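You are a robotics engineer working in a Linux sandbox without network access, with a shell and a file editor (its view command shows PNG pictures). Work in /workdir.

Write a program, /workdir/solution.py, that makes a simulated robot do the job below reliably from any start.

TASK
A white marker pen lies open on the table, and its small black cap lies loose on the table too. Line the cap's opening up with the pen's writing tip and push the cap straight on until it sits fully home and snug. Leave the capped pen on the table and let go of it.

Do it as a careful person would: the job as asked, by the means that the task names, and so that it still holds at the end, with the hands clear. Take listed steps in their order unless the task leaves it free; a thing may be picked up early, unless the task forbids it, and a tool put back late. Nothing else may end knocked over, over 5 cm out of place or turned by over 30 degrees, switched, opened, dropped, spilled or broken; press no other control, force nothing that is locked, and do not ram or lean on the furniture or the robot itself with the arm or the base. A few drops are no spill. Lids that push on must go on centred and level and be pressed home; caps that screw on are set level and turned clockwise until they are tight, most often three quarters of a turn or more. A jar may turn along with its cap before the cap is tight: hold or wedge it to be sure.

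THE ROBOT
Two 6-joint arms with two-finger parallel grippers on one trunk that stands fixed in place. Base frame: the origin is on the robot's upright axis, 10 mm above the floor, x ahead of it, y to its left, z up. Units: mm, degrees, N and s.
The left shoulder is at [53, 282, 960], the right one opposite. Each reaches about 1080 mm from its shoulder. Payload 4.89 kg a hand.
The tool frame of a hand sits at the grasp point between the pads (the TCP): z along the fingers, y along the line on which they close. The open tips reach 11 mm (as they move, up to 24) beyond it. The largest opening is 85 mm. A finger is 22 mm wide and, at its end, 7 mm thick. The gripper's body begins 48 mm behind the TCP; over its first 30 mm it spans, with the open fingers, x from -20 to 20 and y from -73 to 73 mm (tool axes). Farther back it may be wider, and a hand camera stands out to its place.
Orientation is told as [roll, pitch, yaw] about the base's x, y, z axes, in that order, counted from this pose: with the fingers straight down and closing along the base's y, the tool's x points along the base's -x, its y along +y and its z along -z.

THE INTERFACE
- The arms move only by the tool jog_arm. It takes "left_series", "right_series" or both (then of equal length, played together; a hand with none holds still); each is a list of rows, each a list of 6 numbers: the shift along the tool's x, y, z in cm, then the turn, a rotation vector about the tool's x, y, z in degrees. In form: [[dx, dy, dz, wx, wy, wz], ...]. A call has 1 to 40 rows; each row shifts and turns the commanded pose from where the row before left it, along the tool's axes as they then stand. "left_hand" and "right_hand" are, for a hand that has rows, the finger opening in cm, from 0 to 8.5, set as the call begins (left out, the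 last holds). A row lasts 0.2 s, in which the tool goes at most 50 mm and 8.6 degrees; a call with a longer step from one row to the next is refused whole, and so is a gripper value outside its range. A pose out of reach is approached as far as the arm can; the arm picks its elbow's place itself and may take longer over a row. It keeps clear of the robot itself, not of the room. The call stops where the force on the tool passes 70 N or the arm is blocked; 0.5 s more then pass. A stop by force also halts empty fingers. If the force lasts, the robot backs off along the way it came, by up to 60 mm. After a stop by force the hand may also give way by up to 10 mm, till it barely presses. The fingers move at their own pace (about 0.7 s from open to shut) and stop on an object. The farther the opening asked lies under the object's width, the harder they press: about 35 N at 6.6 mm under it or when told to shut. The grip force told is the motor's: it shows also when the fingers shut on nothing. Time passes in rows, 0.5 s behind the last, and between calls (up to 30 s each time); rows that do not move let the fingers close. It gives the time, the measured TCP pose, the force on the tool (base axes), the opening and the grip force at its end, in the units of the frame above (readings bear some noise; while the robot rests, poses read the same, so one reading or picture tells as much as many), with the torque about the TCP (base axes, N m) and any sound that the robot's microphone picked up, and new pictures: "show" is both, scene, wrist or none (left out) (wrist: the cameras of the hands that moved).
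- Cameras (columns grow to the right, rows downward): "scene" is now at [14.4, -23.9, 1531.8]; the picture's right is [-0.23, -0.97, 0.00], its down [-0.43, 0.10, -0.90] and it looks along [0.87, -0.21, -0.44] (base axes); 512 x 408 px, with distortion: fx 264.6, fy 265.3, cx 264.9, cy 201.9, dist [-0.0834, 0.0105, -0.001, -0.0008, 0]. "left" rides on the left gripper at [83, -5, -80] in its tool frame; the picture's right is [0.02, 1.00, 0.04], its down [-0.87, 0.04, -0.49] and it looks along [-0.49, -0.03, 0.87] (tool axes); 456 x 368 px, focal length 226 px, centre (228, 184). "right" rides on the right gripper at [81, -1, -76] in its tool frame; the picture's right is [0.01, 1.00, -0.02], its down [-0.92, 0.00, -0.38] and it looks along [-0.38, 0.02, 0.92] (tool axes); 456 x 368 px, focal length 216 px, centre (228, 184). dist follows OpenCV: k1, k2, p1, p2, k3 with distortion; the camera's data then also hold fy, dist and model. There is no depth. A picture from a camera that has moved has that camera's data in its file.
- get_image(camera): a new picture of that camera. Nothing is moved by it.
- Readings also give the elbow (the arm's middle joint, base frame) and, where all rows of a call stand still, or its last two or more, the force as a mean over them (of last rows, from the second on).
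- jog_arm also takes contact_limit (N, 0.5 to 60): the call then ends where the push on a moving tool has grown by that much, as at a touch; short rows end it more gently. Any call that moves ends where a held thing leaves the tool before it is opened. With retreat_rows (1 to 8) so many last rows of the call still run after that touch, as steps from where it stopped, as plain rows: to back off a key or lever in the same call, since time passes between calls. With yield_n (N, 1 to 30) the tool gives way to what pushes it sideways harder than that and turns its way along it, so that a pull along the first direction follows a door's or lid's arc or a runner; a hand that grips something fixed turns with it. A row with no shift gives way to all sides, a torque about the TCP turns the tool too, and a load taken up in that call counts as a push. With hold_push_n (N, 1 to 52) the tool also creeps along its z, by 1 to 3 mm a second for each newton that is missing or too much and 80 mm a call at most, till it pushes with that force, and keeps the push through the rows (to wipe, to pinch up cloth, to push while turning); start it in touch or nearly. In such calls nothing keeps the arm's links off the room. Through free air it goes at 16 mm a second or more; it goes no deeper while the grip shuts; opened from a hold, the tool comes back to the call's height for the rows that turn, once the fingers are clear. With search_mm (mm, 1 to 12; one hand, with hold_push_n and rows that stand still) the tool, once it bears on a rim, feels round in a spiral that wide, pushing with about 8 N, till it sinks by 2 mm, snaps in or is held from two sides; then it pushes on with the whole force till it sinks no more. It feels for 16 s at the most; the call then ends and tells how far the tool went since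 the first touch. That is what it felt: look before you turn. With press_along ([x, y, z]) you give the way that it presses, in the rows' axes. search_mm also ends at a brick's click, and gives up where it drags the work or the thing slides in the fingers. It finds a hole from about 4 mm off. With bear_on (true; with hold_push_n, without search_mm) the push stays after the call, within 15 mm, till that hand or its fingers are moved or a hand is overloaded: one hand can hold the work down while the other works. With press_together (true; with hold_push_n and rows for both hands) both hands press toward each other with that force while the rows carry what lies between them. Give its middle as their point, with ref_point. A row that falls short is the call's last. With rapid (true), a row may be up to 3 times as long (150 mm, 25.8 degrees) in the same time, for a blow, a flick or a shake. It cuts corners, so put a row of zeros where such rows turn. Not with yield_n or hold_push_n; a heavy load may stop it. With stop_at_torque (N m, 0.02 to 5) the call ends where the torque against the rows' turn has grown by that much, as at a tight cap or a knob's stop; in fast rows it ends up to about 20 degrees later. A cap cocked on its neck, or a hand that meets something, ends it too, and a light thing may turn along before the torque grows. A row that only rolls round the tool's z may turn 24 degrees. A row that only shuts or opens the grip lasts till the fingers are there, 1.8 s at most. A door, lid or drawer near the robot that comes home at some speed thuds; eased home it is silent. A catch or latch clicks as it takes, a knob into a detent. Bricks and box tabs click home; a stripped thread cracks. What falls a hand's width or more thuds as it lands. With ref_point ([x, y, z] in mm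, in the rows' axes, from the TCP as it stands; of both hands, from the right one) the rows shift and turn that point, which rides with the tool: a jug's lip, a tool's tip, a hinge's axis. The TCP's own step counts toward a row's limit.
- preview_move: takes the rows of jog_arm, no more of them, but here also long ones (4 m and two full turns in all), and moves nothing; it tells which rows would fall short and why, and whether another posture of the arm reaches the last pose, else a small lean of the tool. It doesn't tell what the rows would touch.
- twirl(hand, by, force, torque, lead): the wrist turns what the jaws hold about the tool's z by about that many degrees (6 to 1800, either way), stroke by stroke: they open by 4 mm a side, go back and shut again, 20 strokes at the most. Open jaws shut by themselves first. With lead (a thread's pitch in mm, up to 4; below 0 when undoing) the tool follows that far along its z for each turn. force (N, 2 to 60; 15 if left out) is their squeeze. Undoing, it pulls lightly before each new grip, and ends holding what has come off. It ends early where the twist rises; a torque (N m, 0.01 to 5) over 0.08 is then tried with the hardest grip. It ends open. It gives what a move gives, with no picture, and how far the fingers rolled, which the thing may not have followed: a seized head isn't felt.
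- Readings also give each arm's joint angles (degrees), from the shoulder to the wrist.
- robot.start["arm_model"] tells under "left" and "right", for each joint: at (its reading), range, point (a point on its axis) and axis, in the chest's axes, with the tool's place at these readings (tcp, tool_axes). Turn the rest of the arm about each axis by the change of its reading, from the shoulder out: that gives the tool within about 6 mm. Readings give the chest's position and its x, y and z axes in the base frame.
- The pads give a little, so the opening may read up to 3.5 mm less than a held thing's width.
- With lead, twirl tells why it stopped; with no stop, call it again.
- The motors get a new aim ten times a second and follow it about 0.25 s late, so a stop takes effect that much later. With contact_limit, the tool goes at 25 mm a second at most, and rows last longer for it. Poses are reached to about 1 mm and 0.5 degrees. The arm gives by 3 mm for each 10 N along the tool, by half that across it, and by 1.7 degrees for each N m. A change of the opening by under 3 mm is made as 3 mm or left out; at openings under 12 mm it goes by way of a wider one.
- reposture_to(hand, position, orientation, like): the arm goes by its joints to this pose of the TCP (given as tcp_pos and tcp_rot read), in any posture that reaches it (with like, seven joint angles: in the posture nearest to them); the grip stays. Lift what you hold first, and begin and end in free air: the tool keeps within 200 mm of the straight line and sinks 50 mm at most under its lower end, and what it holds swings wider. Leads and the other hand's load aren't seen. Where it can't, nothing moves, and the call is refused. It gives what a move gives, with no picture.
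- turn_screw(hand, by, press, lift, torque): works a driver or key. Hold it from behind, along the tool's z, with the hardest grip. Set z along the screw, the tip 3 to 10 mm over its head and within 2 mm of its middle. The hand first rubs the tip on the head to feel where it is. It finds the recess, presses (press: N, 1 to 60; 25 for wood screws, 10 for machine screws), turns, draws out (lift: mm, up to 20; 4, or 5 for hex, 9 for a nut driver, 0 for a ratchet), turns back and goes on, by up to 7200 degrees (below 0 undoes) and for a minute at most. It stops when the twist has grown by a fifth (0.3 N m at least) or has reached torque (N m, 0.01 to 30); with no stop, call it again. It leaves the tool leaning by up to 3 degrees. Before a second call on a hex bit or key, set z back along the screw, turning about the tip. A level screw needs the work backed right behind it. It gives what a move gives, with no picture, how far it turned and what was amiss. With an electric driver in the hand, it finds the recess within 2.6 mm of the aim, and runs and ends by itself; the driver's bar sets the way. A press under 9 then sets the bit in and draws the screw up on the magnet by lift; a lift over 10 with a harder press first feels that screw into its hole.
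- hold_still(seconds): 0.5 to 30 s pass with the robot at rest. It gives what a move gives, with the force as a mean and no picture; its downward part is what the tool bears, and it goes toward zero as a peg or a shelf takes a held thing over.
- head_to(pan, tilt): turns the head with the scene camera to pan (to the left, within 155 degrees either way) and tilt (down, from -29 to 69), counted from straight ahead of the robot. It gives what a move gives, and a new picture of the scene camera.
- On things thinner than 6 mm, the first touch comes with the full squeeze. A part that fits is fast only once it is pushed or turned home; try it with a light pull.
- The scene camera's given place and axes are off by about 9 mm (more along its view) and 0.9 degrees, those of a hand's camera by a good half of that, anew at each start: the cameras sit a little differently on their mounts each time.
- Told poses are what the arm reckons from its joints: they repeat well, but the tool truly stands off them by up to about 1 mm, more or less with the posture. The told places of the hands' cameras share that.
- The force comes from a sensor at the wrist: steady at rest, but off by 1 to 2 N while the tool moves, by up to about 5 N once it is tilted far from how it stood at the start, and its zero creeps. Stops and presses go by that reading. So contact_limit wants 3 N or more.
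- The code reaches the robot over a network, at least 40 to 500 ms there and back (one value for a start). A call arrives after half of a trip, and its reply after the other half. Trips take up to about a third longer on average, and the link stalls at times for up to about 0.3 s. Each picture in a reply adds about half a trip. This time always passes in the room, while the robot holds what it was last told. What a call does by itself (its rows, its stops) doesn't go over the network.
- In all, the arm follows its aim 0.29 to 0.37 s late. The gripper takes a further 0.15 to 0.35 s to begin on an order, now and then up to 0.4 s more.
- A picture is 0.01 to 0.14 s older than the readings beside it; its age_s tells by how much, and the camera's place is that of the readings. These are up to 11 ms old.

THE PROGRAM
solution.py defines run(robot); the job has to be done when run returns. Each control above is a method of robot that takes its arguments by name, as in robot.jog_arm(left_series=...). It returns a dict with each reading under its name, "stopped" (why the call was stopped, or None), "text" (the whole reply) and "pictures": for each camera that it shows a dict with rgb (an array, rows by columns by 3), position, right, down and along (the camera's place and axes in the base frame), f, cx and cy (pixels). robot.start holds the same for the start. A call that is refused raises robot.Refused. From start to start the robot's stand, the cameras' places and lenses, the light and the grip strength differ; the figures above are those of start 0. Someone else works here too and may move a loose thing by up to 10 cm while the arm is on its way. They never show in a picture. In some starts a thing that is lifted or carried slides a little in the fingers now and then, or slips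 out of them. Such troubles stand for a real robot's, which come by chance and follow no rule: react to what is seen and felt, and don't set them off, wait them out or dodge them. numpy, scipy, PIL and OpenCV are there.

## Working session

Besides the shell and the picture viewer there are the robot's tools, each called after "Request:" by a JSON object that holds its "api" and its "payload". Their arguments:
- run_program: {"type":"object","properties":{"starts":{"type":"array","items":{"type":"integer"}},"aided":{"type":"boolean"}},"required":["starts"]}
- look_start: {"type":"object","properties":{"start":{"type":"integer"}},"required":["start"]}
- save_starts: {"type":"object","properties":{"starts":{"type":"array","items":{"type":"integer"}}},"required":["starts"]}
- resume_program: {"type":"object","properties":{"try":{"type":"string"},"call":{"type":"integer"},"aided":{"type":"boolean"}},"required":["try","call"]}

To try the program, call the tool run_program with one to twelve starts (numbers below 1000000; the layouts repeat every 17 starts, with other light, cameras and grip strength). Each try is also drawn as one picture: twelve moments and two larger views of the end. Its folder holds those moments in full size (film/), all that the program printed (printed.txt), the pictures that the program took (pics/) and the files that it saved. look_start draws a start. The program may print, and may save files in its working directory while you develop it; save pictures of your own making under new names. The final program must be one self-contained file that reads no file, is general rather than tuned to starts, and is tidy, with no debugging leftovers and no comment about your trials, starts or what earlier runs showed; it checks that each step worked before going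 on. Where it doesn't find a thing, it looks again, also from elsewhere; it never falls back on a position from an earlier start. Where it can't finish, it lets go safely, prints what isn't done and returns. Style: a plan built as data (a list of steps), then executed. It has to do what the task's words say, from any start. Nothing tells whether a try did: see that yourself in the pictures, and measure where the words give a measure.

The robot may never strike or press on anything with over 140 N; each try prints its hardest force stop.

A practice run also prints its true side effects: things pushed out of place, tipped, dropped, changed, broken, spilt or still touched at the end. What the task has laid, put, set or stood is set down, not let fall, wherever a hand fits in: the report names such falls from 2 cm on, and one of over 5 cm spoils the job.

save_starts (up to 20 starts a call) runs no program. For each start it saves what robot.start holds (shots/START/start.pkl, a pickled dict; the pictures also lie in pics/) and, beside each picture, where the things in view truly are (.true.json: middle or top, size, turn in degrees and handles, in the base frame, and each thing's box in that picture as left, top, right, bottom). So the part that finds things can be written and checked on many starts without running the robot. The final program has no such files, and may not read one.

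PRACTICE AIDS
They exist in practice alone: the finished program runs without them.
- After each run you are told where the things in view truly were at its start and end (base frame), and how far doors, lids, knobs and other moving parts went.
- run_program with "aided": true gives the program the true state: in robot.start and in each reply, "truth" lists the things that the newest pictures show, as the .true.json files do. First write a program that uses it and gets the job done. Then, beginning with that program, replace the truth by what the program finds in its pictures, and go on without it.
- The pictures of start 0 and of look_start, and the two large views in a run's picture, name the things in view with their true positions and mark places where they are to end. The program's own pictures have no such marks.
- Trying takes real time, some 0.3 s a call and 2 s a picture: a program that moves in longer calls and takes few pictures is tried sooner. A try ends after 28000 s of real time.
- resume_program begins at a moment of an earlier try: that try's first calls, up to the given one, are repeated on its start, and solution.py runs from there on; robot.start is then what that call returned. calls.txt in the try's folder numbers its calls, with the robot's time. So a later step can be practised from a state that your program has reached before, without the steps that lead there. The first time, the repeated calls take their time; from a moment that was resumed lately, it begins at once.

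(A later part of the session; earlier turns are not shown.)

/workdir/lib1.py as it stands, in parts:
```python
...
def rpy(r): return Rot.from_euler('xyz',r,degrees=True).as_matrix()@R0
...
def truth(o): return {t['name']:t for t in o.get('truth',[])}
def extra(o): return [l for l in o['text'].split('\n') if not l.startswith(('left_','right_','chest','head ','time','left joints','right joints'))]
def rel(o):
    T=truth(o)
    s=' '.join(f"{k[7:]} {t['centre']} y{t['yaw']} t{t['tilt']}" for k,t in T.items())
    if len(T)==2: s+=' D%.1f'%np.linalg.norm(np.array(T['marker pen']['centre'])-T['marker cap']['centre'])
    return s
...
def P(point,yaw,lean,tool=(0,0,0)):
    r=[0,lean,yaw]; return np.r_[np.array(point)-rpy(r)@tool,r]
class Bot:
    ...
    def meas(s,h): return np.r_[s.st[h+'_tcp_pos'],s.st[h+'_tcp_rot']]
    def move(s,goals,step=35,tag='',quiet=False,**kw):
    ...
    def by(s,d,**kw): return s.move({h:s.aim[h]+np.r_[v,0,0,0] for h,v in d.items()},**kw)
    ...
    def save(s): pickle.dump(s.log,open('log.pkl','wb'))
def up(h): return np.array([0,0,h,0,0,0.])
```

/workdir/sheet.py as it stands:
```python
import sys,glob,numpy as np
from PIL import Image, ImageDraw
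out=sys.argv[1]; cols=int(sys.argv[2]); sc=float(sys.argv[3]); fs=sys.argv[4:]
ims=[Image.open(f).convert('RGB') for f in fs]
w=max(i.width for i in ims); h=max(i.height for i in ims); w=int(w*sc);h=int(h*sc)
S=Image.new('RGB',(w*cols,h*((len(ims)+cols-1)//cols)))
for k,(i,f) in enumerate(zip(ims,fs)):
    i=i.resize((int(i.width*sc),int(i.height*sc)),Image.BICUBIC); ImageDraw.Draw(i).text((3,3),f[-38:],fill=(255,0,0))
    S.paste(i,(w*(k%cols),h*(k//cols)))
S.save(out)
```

```bash
cd /workdir; cat lib1.py > solution.py; cat >> solution.py <<'EOF'
def run(robot):
    b=Bot(robot)
    import sys,contextlib
    with open('out.txt','w') as f, contextlib.redirect_stdout(f):
        try: go(b,robot)
        finally: b.save()
def go(b,robot):
    T=truth(robot.start)
    pen=np.array(T['marker pen']['centre']); cap=np.array(T['marker cap']['centre']); tz=cap[2]-8
    rear=pen+[0,61.5,0]
    r=[-7.5,0,0]
    cL=np.r_[rear+[0,4,-3]-rpy(r)@[0,42.5,11],r]
    fR=P(cap+[0,-26,0],-90,15,[11,0,24])
    b.move({'left':cL+up(35),'right':fR+up(35)},left_hand=8.5,right_hand=0,step=12)
    b.move({'left':cL+up(6),'right':fR},step=8,tag='fists',show='both')
    b.by({'left':-Z*12},step=1.2,contact_limit=4,tag='touch')
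    b.by({'left':Z*1.5})
    b.by({'left':[0,-6,0]},step=2)
    b.by({'left':-Z*4.5},show='wrist')
    b.by({'right':[0,12,0]},step=1.5,contact_limit=4,tag='touch',show='both')
    x0=b.meas('right')[0]-b.meas('left')[0]; z0=b.meas('right')[2]
    for i in range(24):
        ex=b.meas('right')[0]-b.meas('left')[0]-x0
        o=b.by({'left':[0,-1.1,0],'right':[-ex*.5,.9,0]},quiet=True)
        print(i,o['right_force'],o['left_force'],o['left_tcp_pos'],o['right_tcp_pos'],o['left_finger_gap'],extra(o),rel(o))
        if o['right_force'][1]<-52: break
    b.by({'left':[0,28,0],'right':[0,-26,0]},step=3)
    o=b.by({'left':Z*50,'right':Z*50},step=12,show='wrist',tag='end')
EOF
```

```text
(no output)
```

Request:
{"api": "resume_program", "payload": {"try": "runs/006_start4", "call": 38, "aided": true}}

```text
start 4: the program ran to its end; ended at 109 s after 32 calls; force stops 0; side effects: marker was pushed out of place; picture: runs/007_start4/film.png
truly, at the start (base frame, mm): marker pen middle [862.0, -24.0, 808.0], turned -97.0 degrees; marker cap middle [787.0, -206.0, 820.0], turned -159.0 degrees
truly, at the end (base frame, mm): marker pen middle [791.0, -58.0, 808.0], turned 179.0 degrees; marker cap middle [791.0, -112.0, 808.0], turned -1.0 degrees
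```

```bash
cd /workdir; cat runs/007_start4/out.txt | sed -E "s/ +/ /g; s/\.0\b//g; s/stopped in row.*'\]/STOP/" | cut -c1-190; python3 sheet.py my/a.png 3 1 $(ls runs/007_start4/pics/*.png | tail -n 8)
```

```text
 67.6 l [788.4 -31.7 856.4 -7.2 -0.1 0. ] err [-0.6 0.5 -0.1 0.3 -0.1 0. ] F [-0.7, -0.8, 0.6] gap 85 0
 67.6 r [ 788.5 -155.4 863.4 0.1 15. -90. ] err [ 0.5 -0.6 0.1 0.1 0. 0. ] F [-0.5, 0.7, -0.6] gap 0 19.4
fists 69.5 l [788.7 -31.7 827.5 -7.2 -0.1 -0.1] err [-0.3 0.5 0. 0.3 -0.1 -0.1] F [-0.5, -0.2, 0.2] gap 85 0.1
fists 69.5 r [ 788.9 -155.1 828. 0. 15. -90. ] err [ 0.9 -0.3 -0.3 0. 0. 0. ] F [0.4, -0.3, -0.3] gap 0 19
 [] pen [789, -57, 808] y179 t90 cap [788, -112, 808] y-180 t90 D55
touch 72.6 l [789. -32.1 820.9 -7.5 -0.1 -0.1] err [ 0. 0.1 5.4 0. -0.1 -0.1] F [-0.4, -0.6, 0.3] gap 85 0.1
 ['STOP pen [789, -57, 808] y179 t90 cap [788, -112, 808] y180 t90 D55
 73.7 l [789. -31.9 821.7 -7.6 -0.2 -0.1] err [ 0. 0.2 -0.7 -0.1 -0.1 0. ] F [-0.4, -0.4, -0.2] gap 85 0.1
 75.2 l [788.9 -37.5 822. -7.6 -0.2 -0.1] err [-0.1 0.6 -0.4 -0.1 -0.1 0. ] F [-0.8, -0.2, 1] gap 85 0
 76.2 l [789.4 -37.7 820.5 -8. -0.3 -0.1] err [ 0.4 0.4 2.6 -0.5 -0.2 0. ] F [-0.8, 0.7, 5.6] gap 85.4 0.1
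 [] pen [789, -58, 808] y179 t90 cap [788, -113, 808] y179 t90 D55
touch 78.6 r [ 788.7 -148.9 828.1 0. 14.9 -90. ] err [ 0.7 -6.1 -0.2 0. -0.1 0. ] F [0, -0.6, -0.1] gap 0 14.6
 ['STOP pen [790, -57, 808] y179 t90 cap [789, -112, 808] y-180 t90 D55
0 [0.2, -2.6, -0.3] [-0.9, 3.5, 2.4] [790.2, -37, 820.4] [789.2, -149, 828.2] 85.4 [] pen [790, -57, 808] y179 t90 cap [789, -112, 808] y180 t90 D55
1 [-0.1, -5.5, -0.4] [-0.1, 5.2, 2] [789.7, -37.3, 820.6] [789, -149, 828.2] 85 [] pen [790, -57, 808] y178 t90 cap [789, -112, 808] y-179 t90 D55
2 [0.1, -6.4, -0.1] [-0.7, 7.6, 2.3] [789.7, -37.8, 820.5] [789, -149.2, 828.2] 85.4 [] pen [790, -58, 808] y179 t90 cap [789, -113, 808] y-179 t90 D55
3 [0, -8.9, 0] [-0.7, 10.3, 2.1] [790.3, -37.8, 820.7] [788.9, -149.2, 828.2] 85.4 [] pen [790, -58, 808] y178 t90 cap [789, -113, 808] y-179 t90 D55
4 [-0.3, -10.3, 0.1] [-0.7, 11.6, 3.2] [790.2, -37.7, 820.5] [789.1, -149, 828.2] 85.4 [] pen [790, -58, 808] y178 t90 cap [789, -112, 808] y-180 t90 D54
5 [0.1, -13.5, 0.9] [-0.5, 14.2, 2] [790.8, -37.7, 820.7] [789.1, -148.8, 828.3] 85.4 [] pen [791, -58, 808] y178 t90 cap [789, -112, 808] y-180 t90 D54
6 [-0.3, -16.7, 0.4] [-0.7, 18.1, 2.2] [790.8, -38.1, 820.8] [789.4, -148.7, 828.3] 85.4 [] pen [791, -58, 808] y177 t91 cap [789, -113, 808] y-179 t90 D55
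7 [-0.4, -16.9, 0.2] [-0.9, 18.7, 1.9] [790.9, -38.3, 820.8] [789.5, -148.7, 828.3] 85.4 [] pen [791, -58, 808] y177 t91 cap [790, -113, 808] y-179 t90 D55
8 [-0.4, -21.3, 0.8] [-0.2, 21, 2.3] [791, -38.5, 820.9] [789.9, -148.8, 828.5] 85.4 [] pen [791, -58, 809] y177 t91 cap [790, -113, 808] y-178 t90 D55
9 [0, -22.5, 0.6] [-1.4, 23.9, 2.4] [791.9, -39.1, 821.1] [790, -149.1, 828.5] 85.4 [] pen [792, -58, 809] y177 t91 cap [790, -113, 808] y-179 t90 D55
10 [-0.3, -25.1, 0.7] [-0.5, 26, 3.5] [791.8, -39.1, 821] [790.1, -149, 828.5] 85.4 [] pen [792, -58, 809] y177 t91 cap [790, -113, 808] y-179 t90 D55
11 [-0.3, -27.6, 0.4] [-1.2, 29, 3.1] [792.3, -39.3, 821.1] [790.9, -149.1, 828.4] 85.4 [] pen [792, -59, 809] y176 t91 cap [791, -113, 808] y-179 t90 D54
12 [0.7, -30.4, 0] [-1, 31, 3.4] [792.6, -39.3, 821] [791.6, -149.2, 828.3] 85.4 [] pen [792, -59, 809] y176 t91 cap [791, -113, 808] y-178 t90 D54
13 [-0.3, -33.5, -0.1] [-1.4, 33.2, 3.6] [792.6, -39.3, 821.1] [791.6, -149.1, 828.4] 85.4 [] pen [792, -59, 809] y176 t91 cap [791, -113, 808] y-178 t90 D54
14 [-0.2, -33.6, -0.1] [-0.5, 35.8, 3.5] [792.6, -39.4, 821.1] [791.7, -149.1, 828.4] 85.4 [] pen [792, -59, 809] y176 t91 cap [792, -113, 808] y-178 t90 D54
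15 [-1.1, -36.7, 0.5] [-1.7, 38.8, 5.6] [792.9, -39.7, 821.1] [792.1, -149.2, 828.4] 85.4 [] pen [793, -59, 809] y176 t91 cap [792, -114, 808] y-178 t90 D55
16 [-1.1, -39.7, 0.4] [-1.4, 41.3, 4.8] [792.8, -40, 821] [792.1, -149.2, 828.4] 85.4 [] pen [793, -59, 809] y176 t91 cap [792, -114, 808] y-178 t90 D55
17 [-0.1, -42.3, 0.3] [-0.8, 43.7, 4.6] [792.7, -40.1, 821.2] [792.1, -149.2, 828.5] 85.4 [] pen [793, -59, 809] y175 t91 cap [792, -114, 808] y-179 t90 D55
18 [-1.8, -44.9, 0] [-1.6, 45.3, 5.9] [793.1, -41.2, 821.4] [792.2, -149.3, 828.6] 86.2 ['heard: snap'] pen [793, -60, 809] y176 t91 cap [792, -114, 808] y179 t90 D54
19 [-0.3, -46.3, 0.1] [-0.6, 46, 4.7] [792.9, -41.2, 821.5] [792.2, -149.3, 828.6] 85.4 [] pen [793, -60, 809] y176 t91 cap [792, -114, 808] y-180 t90 D54
20 [1.7, -48.6, -0.4] [-1.8, 49.8, 5.3] [793.2, -41.3, 821.7] [792.2, -149.3, 828.7] 86.2 [] pen [793, -60, 809] y175 t91 cap [792, -114, 808] y-179 t90 D54
21 [0.4, -50.9, -0.3] [-2.4, 52.7, 5.9] [793.3, -41.5, 821.6] [792.3, -149.3, 828.7] 86.2 [] pen [793, -61, 809] y175 t91 cap [792, -114, 808] y-179 t90 D53
22 [-1.2, -53.4, -0.3] [-1.7, 54.6, 5.2] [793.5, -41.6, 821.9] [792.4, -149.4, 828.8] 86.2 [] pen [793, -61, 809] y175 t92 cap [793, -114, 808] y-177 t90 D53
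 107.2 l [789.9 -34.3 820.6 -8. -0.3 -0.1] err [ 0.9 1.1 2.7 -0.5 -0.2 0. ] F [-0.1, -0.4, 0.7] gap 85 0.2
 107.2 r [ 789.8 -153.7 829.9 0. 15. -90. ] err [0. 0.5 1.8 0. 0.1 0. ] F [-0.5, 0.5, -0.1] gap 0 19
end 109 l [789.5 -33.9 870.5 -7.9 -0.3 -0.1] err [ 0.5 1.5 2.6 -0.4 -0.2 0. ] F [0.2, -0.8, 0.2] gap 85 0.1
end 109 r [ 789.4 -153.4 879.6 0. 14.9 -90. ] err [-0.4 0.8 1.5 0. 0. 0. ] F [-0.2, 0.4, -1.2] gap 0 19.9
 [] pen [791, -58, 808] y179 t90 cap [791, -112, 808] y-1 t90 D54
```

View /workdir/my/a.png

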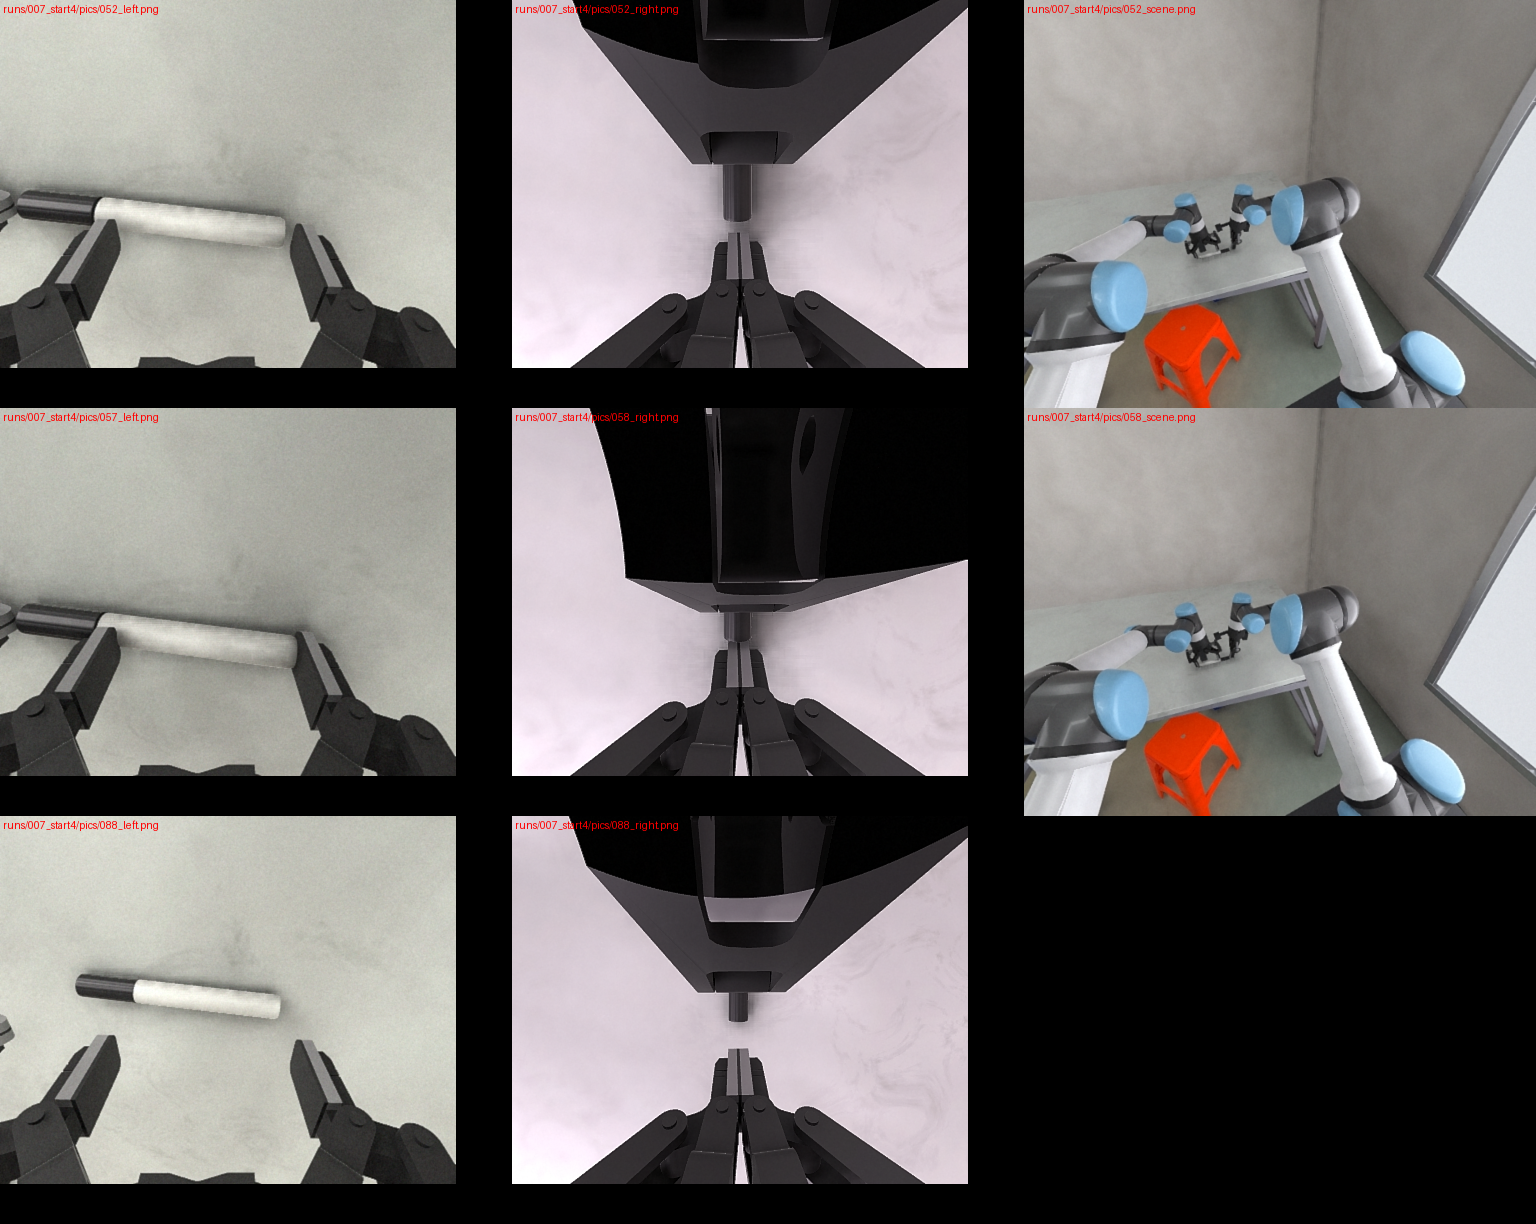

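```bash
cd /workdir; python3 - <<'EOF'
import pickle,glob
from lib1 import *
for d in sorted(glob.glob('runs/006*')):
    L=pickle.load(open(d+'/log.pkl','rb'))
    g=lambda tag:[o for o in L if o.get('tag')==tag][0]
    c=lambda o,n:np.array(truth(o)['marker '+n]['centre'])
    print(d[9:],'moved',c(g('down'),'pen')-c(L[0],'pen'),c(g('down'),'cap')-c(L[0],'cap'),'carry',c(g('carry'),'pen')-g('carry')['left_tcp_pos'],truth(g('carry'))['marker pen']['tilt'],c(g('carry'),'cap')-g('carry')['right_tcp_pos'],truth(g('carry'))['marker cap']['tilt'],
      [ (p['f'],p['rgb'].shape[:2],'dist' in p) for k,p in L[0]['pictures'].items() if k!='scene'])
    tz=c(L[0],'cap')[2]-20
    t=[o for o in L if o.get('tag')=='touch']
    print('     touch',round(t[0]['left_tcp_pos'][2]-tz,1),t[0]['left_force'][2],round(t[1]['right_tcp_pos'][2]-tz,1),t[1]['right_force'][2],round(t[2]['right_tcp_pos'][2]-tz,1),t[2]['right_force'][2], [bool(o['stopped']) for o in t])
o=[o for o in L if 'heard' in o['text']]
L=pickle.load(open('runs/006_start0/log.pkl','rb')); o=[o for o in L if 'heard' in o['text']][0]; print([k for k in o], o.get('heard'))
EOF
python3 sheet.py my/a.png 6 0.7 runs/006_start*/pics/002_left.png runs/006_start*/pics/001_left.png
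```

```text
start0 moved [0. 0. 0.] [0. 0. 0.] carry [ -0.2 -30.3 -20.1] 90 [  0.   15.1 -12.4] 90 [(216.1, (368, 456), False), (225.8, (368, 456), False)]
     touch 26.0 0.8 23.0 2.2 25.5 1.6 [True, True, True]
start1 moved [0. 0. 0.] [0. 0. 0.] carry [  0.9 -30.  -18.6] 90 [ -0.2  15.1 -12. ] 90 [(227.4, (368, 456), False), (243.2, (368, 456), False)]
     touch 24.0 0.7 22.3 1.5 24.9 1.0 [True, True, True]
start10 moved [0. 0. 0.] [0. 0. 0.] carry [  0.  -29.5 -21.5] 93 [  0.2  25.5 -21.3] 37 [(212.0, (368, 456), False), (252.8, (368, 456), False)]
     touch 25.5 1.5 24.7 1.2 25.9 1.1 [True, True, True]
start14 moved [0. 0. 0.] [0. 0. 0.] carry [  0.1 -30.1 -16.8] 88 [  0.2  13.4 -12.5] 92 [(261.4, (368, 456), False), (218.5, (368, 456), False)]
     touch 23.8 0.9 22.8 -0.2 25.7 0.4 [True, True, True]
start2 moved [0. 0. 0.] [0. 0. 0.] carry [ -0.8 -31.4 -20.1] 90 [ -0.2  13.3 -13.9] 90 [(263.6, (368, 456), False), (259.1, (368, 456), False)]
     touch 26.3 0.6 23.7 1.0 26.3 0.5 [True, True, True]
start3 moved [0. 0. 0.] [0. 0. 0.] carry [  0.3 -30.3 -20.2] 90 [  0.   15.2 -13.1] 90 [(227.3, (368, 456), False), (253.4, (368, 456), False)]
     touch 25.7 0.5 22.8 3.0 25.1 1.4 [True, True, True]
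start4 moved [0. 0. 0.] [0. 0. 0.] carry [  0.6 -30.7 -19.1] 90 [  0.2  14.9 -13.1] 90 [(211.4, (368, 456), False), (254.3, (368, 456), False)]
     touch 25.4 1.0 23.1 -0.4 25.8 0.3 [True, True, True]
start5 moved [0. 0. 0.] [0. 0. 0.] carry [ -0.2 -30.5 -18.8] 90 [ -0.2  16.  -11.9] 90 [(220.0, (368, 456), False), (241.2, (368, 456), False)]
     touch 25.0 1.4 21.8 2.1 24.4 2.4 [True, True, True]
start6 moved [0. 0. 0.] [0. 0. 0.] carry [ -0.8 -30.3 -19.4] 90 [ -1.   15.3 -13.7] 90 [(258.4, (368, 456), False), (214.2, (368, 456), False)]
     touch 25.4 1.4 22.9 -1.7 25.4 -0.1 [True, True, True]
start7 moved [0. 0. 0.] [0. 0. 0.] carry [  0.2 -30.1 -19.2] 90 [ -0.4  14.1 -13.9] 90 [(214.5, (368, 456), False), (218.1, (368, 456), False)]
     touch 25.2 0.6 23.3 -0.1 25.7 0.5 [True, True, True]
start8 moved [0. 0. 0.] [0. 0. 0.] carry [ -0.9 -32.5 -19.2] 90 [  0.   14.7 -13.5] 90 [(253.9, (368, 456), False), (224.2, (368, 456), False)]
     touch 25.2 0.3 23.2 2.0 25.6 1.1 [True, True, True]
start9 moved [0. 0. 0.] [0. 0. 0.] carry [  0.4 -30.  -20.4] 92 [  0.6  15.3 -13. ] 90 [(221.1, (368, 456), False), (242.7, (368, 456), False)]
     touch 24.2 0.9 23.5 1.1 25.9 0.5 [True, True, True]
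['stopped', 'text', 'time_s', 'left_tcp_pos', 'left_tcp_rot', 'left_force', 'left_moment', 'left_finger_gap', 'left_grasp_force', 'left_joint angles', 'left_elbow', 'right_tcp_pos', 'right_tcp_rot', 'right_force', 'right_moment', 'right_finger_gap', 'right_grasp_force', 'right_joint angles', 'right_elbow', "left joints allow a turn about the tool's z of", "right joints allow a turn about the tool's z of", 'chest position', 'chest axes', 'head pan, tilt', 'heard', 'truth', 'pictures', 'tag'] snap
```

View /workdir/my/a.png

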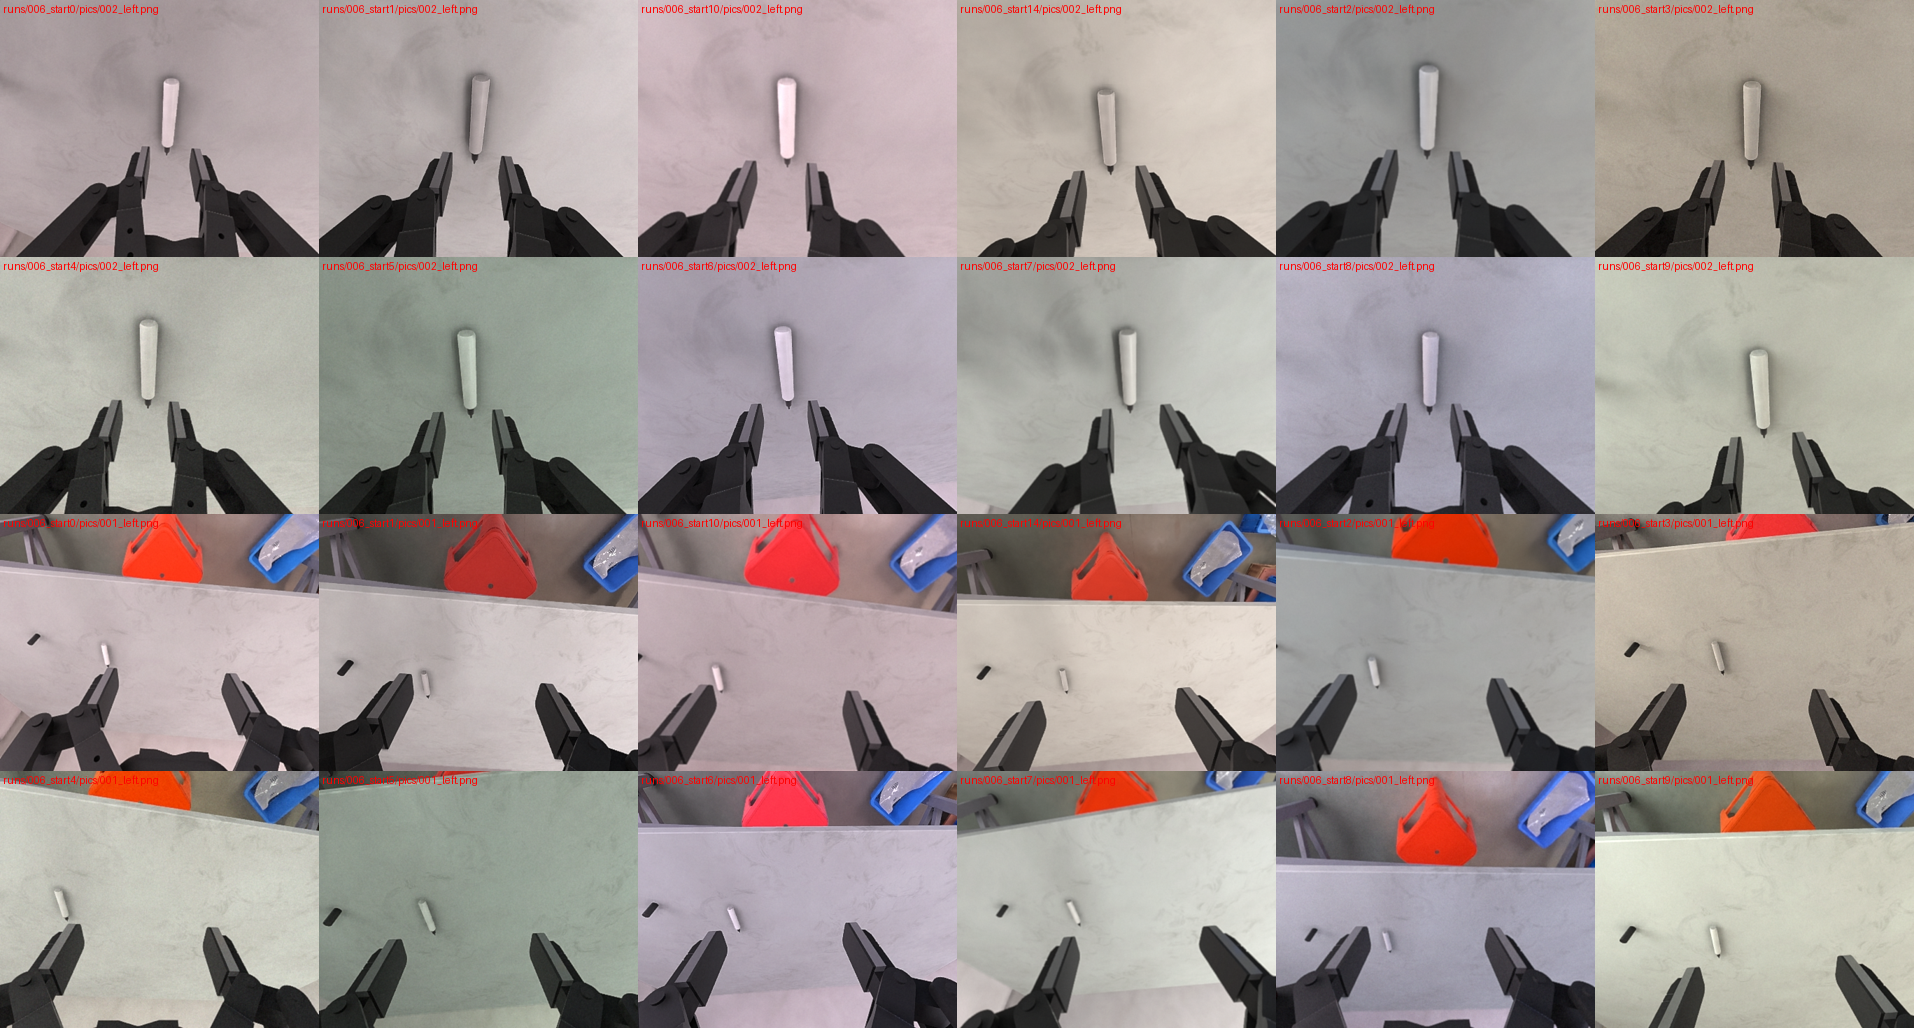

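Request:
{"api": "save_starts", "payload": {"starts": [100,101,102,103,104,105,106,107,108,109,110,111,112,113,114,115,116,117,118,119]}}

```text
shots/100: start.pkl, pics/000_scene.true.json, pics/000_right.true.json, pics/000_left.true.json
shots/101: start.pkl, pics/000_scene.true.json, pics/000_right.true.json, pics/000_left.true.json
shots/102: start.pkl, pics/000_scene.true.json, pics/000_right.true.json, pics/000_left.true.json
shots/103: start.pkl, pics/000_scene.true.json, pics/000_right.true.json, pics/000_left.true.json
shots/104: start.pkl, pics/000_scene.true.json, pics/000_right.true.json, pics/000_left.true.json
shots/105: start.pkl, pics/000_scene.true.json, pics/000_right.true.json, pics/000_left.true.json
shots/106: start.pkl, pics/000_scene.true.json, pics/000_right.true.json, pics/000_left.true.json
shots/107: start.pkl, pics/000_scene.true.json, pics/000_right.true.json, pics/000_left.true.json
shots/108: start.pkl, pics/000_scene.true.json, pics/000_right.true.json, pics/000_left.true.json
shots/109: start.pkl, pics/000_scene.true.json, pics/000_right.true.json, pics/000_left.true.json
shots/110: start.pkl, pics/000_scene.true.json, pics/000_right.true.json, pics/000_left.true.json
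shots/111: start.pkl, pics/000_scene.true.json, pics/000_right.true.json, pics/000_left.true.json
shots/112: start.pkl, pics/000_scene.true.json, pics/000_right.true.json, pics/000_left.true.json
shots/113: start.pkl, pics/000_scene.true.json, pics/000_right.true.json, pics/000_left.true.json
shots/114: start.pkl, pics/000_scene.true.json, pics/000_right.true.json, pics/000_left.true.json
shots/115: start.pkl, pics/000_scene.true.json, pics/000_right.true.json, pics/000_left.true.json
shots/116: start.pkl, pics/000_scene.true.json, pics/000_right.true.json, pics/000_left.true.json
shots/117: start.pkl, pics/000_scene.true.json, pics/000_right.true.json, pics/000_left.true.json
shots/118: start.pkl, pics/000_scene.true.json, pics/000_right.true.json, pics/000_left.true.json
shots/119: start.pkl, pics/000_scene.true.json, pics/000_right.true.json, pics/000_left.true.json
```

Request:
{"api": "save_starts", "payload": {"starts": [120,121,122,123,124,125,126,127,128,129,130,131,132,133,134,135,136,137,138,139]}}

```text
shots/120: start.pkl, pics/000_scene.true.json, pics/000_right.true.json, pics/000_left.true.json
shots/121: start.pkl, pics/000_scene.true.json, pics/000_right.true.json, pics/000_left.true.json
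shots/122: start.pkl, pics/000_scene.true.json, pics/000_right.true.json, pics/000_left.true.json
shots/123: start.pkl, pics/000_scene.true.json, pics/000_right.true.json, pics/000_left.true.json
shots/124: start.pkl, pics/000_scene.true.json, pics/000_right.true.json, pics/000_left.true.json
shots/125: start.pkl, pics/000_scene.true.json, pics/000_right.true.json, pics/000_left.true.json
shots/126: start.pkl, pics/000_scene.true.json, pics/000_right.true.json, pics/000_left.true.json
shots/127: start.pkl, pics/000_scene.true.json, pics/000_right.true.json, pics/000_left.true.json
shots/128: start.pkl, pics/000_scene.true.json, pics/000_right.true.json, pics/000_left.true.json
shots/129: start.pkl, pics/000_scene.true.json, pics/000_right.true.json, pics/000_left.true.json
shots/130: start.pkl, pics/000_scene.true.json, pics/000_right.true.json, pics/000_left.true.json
shots/131: start.pkl, pics/000_scene.true.json, pics/000_right.true.json, pics/000_left.true.json
shots/132: start.pkl, pics/000_scene.true.json, pics/000_right.true.json, pics/000_left.true.json
shots/133: start.pkl, pics/000_scene.true.json, pics/000_right.true.json, pics/000_left.true.json
shots/134: start.pkl, pics/000_scene.true.json, pics/000_right.true.json, pics/000_left.true.json
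shots/135: start.pkl, pics/000_scene.true.json, pics/000_right.true.json, pics/000_left.true.json
shots/136: start.pkl, pics/000_scene.true.json, pics/000_right.true.json, pics/000_left.true.json
shots/137: start.pkl, pics/000_scene.true.json, pics/000_right.true.json, pics/000_left.true.json
shots/138: start.pkl, pics/000_scene.true.json, pics/000_right.true.json, pics/000_left.true.json
shots/139: start.pkl, pics/000_scene.true.json, pics/000_right.true.json, pics/000_left.true.json
```

```bash
cd /workdir; python3 - <<'EOF'
import pickle,glob,json
from lib1 import *
L=pickle.load(open('runs/006_start10/log.pkl','rb'))
for o in L[7:17]: print(o['tag'],o['time_s'],o['right_finger_gap'],o['right_grasp_force'],o.get('heard'),rel(o))
S=set()
for i in range(100,140):
    T=json.load(open(f'shots/{i}/pics/000_scene.true.json'))['things']
    s=pickle.load(open(f'shots/{i}/start.pkl','rb'))
    S.add(str([(t['name'],t['size'],t['tilt'],'box' in t) for t in T])+str([('dist' in p,p.get('model'),p['rgb'].shape) for p in s['pictures'].values()]))
for s in S: print(s)
EOF
python3 sheet.py my/a.png 6 0.7 runs/006_start*/pics/002_right.png $(for d in runs/006_start*; do ls $d/pics/*right.png | sed -n 4p; done)
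```

```text
shut 11.7 16.0 22.1 None pen [881.0, 17.0, 814.0] y-97.0 t90 cap [798.0, -159.0, 826.0] y117.0 t0 D195.0
lift 12.9 16.0 21.8 None pen [881.0, 17.0, 839.0] y-97.0 t90 cap [798.0, -159.0, 851.0] y117.0 t0 D195.0
carry 17.4 15.7 21.6 None pen [790.0, -9.0, 837.0] y164.0 t93 cap [790.0, -106.0, 836.0] y32.0 t37 D97.0
 19.4 16.0 22.3 None pen [790.0, -10.0, 819.0] y163.0 t93 cap [791.0, -109.0, 825.0] y28.0 t50 D99.2
 20.9 16.0 21.6 None pen [790.0, -10.0, 815.0] y170.0 t92 cap [791.0, -109.0, 825.0] y28.0 t50 D99.5
touch 22.5 15.7 22.0 None pen [790.0, -10.0, 815.0] y175.0 t91 cap [790.0, -102.0, 819.0] y12.0 t74 D92.1
 23.4 15.7 21.9 None pen [790.0, -10.0, 815.0] y175.0 t91 cap [790.0, -102.0, 820.0] y12.0 t74 D92.1
open 24.8 35.3 0.1 None pen [790.0, -10.0, 815.0] y175.0 t91 cap [797.0, -101.0, 814.0] y1.0 t90 D91.3
look 26.7 35.3 0.0 None pen [790.0, -10.0, 815.0] y175.0 t91 cap [797.0, -101.0, 814.0] y1.0 t90 D91.3
 28.2 35.3 0.0 None pen [790.0, -10.0, 815.0] y175.0 t91 cap [797.0, -101.0, 814.0] y1.0 t90 D91.3
[('marker pen', [16.0, 16.0, 123.0], 90, True), ('marker cap', [16.0, 16.0, 40.0], 0, False)][(True, 'radial', (408, 512, 3)), (False, None, (368, 456, 3)), (False, None, (368, 456, 3))]
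[('marker pen', [16.0, 16.0, 123.0], 90, True)][(True, 'radial', (408, 512, 3)), (False, None, (368, 456, 3)), (False, None, (368, 456, 3))]
[('marker pen', [16.0, 16.0, 123.0], 90, True), ('marker cap', [16.0, 16.0, 40.0], 0, True)][(True, 'radial', (408, 512, 3)), (False, None, (368, 456, 3)), (False, None, (368, 456, 3))]
```

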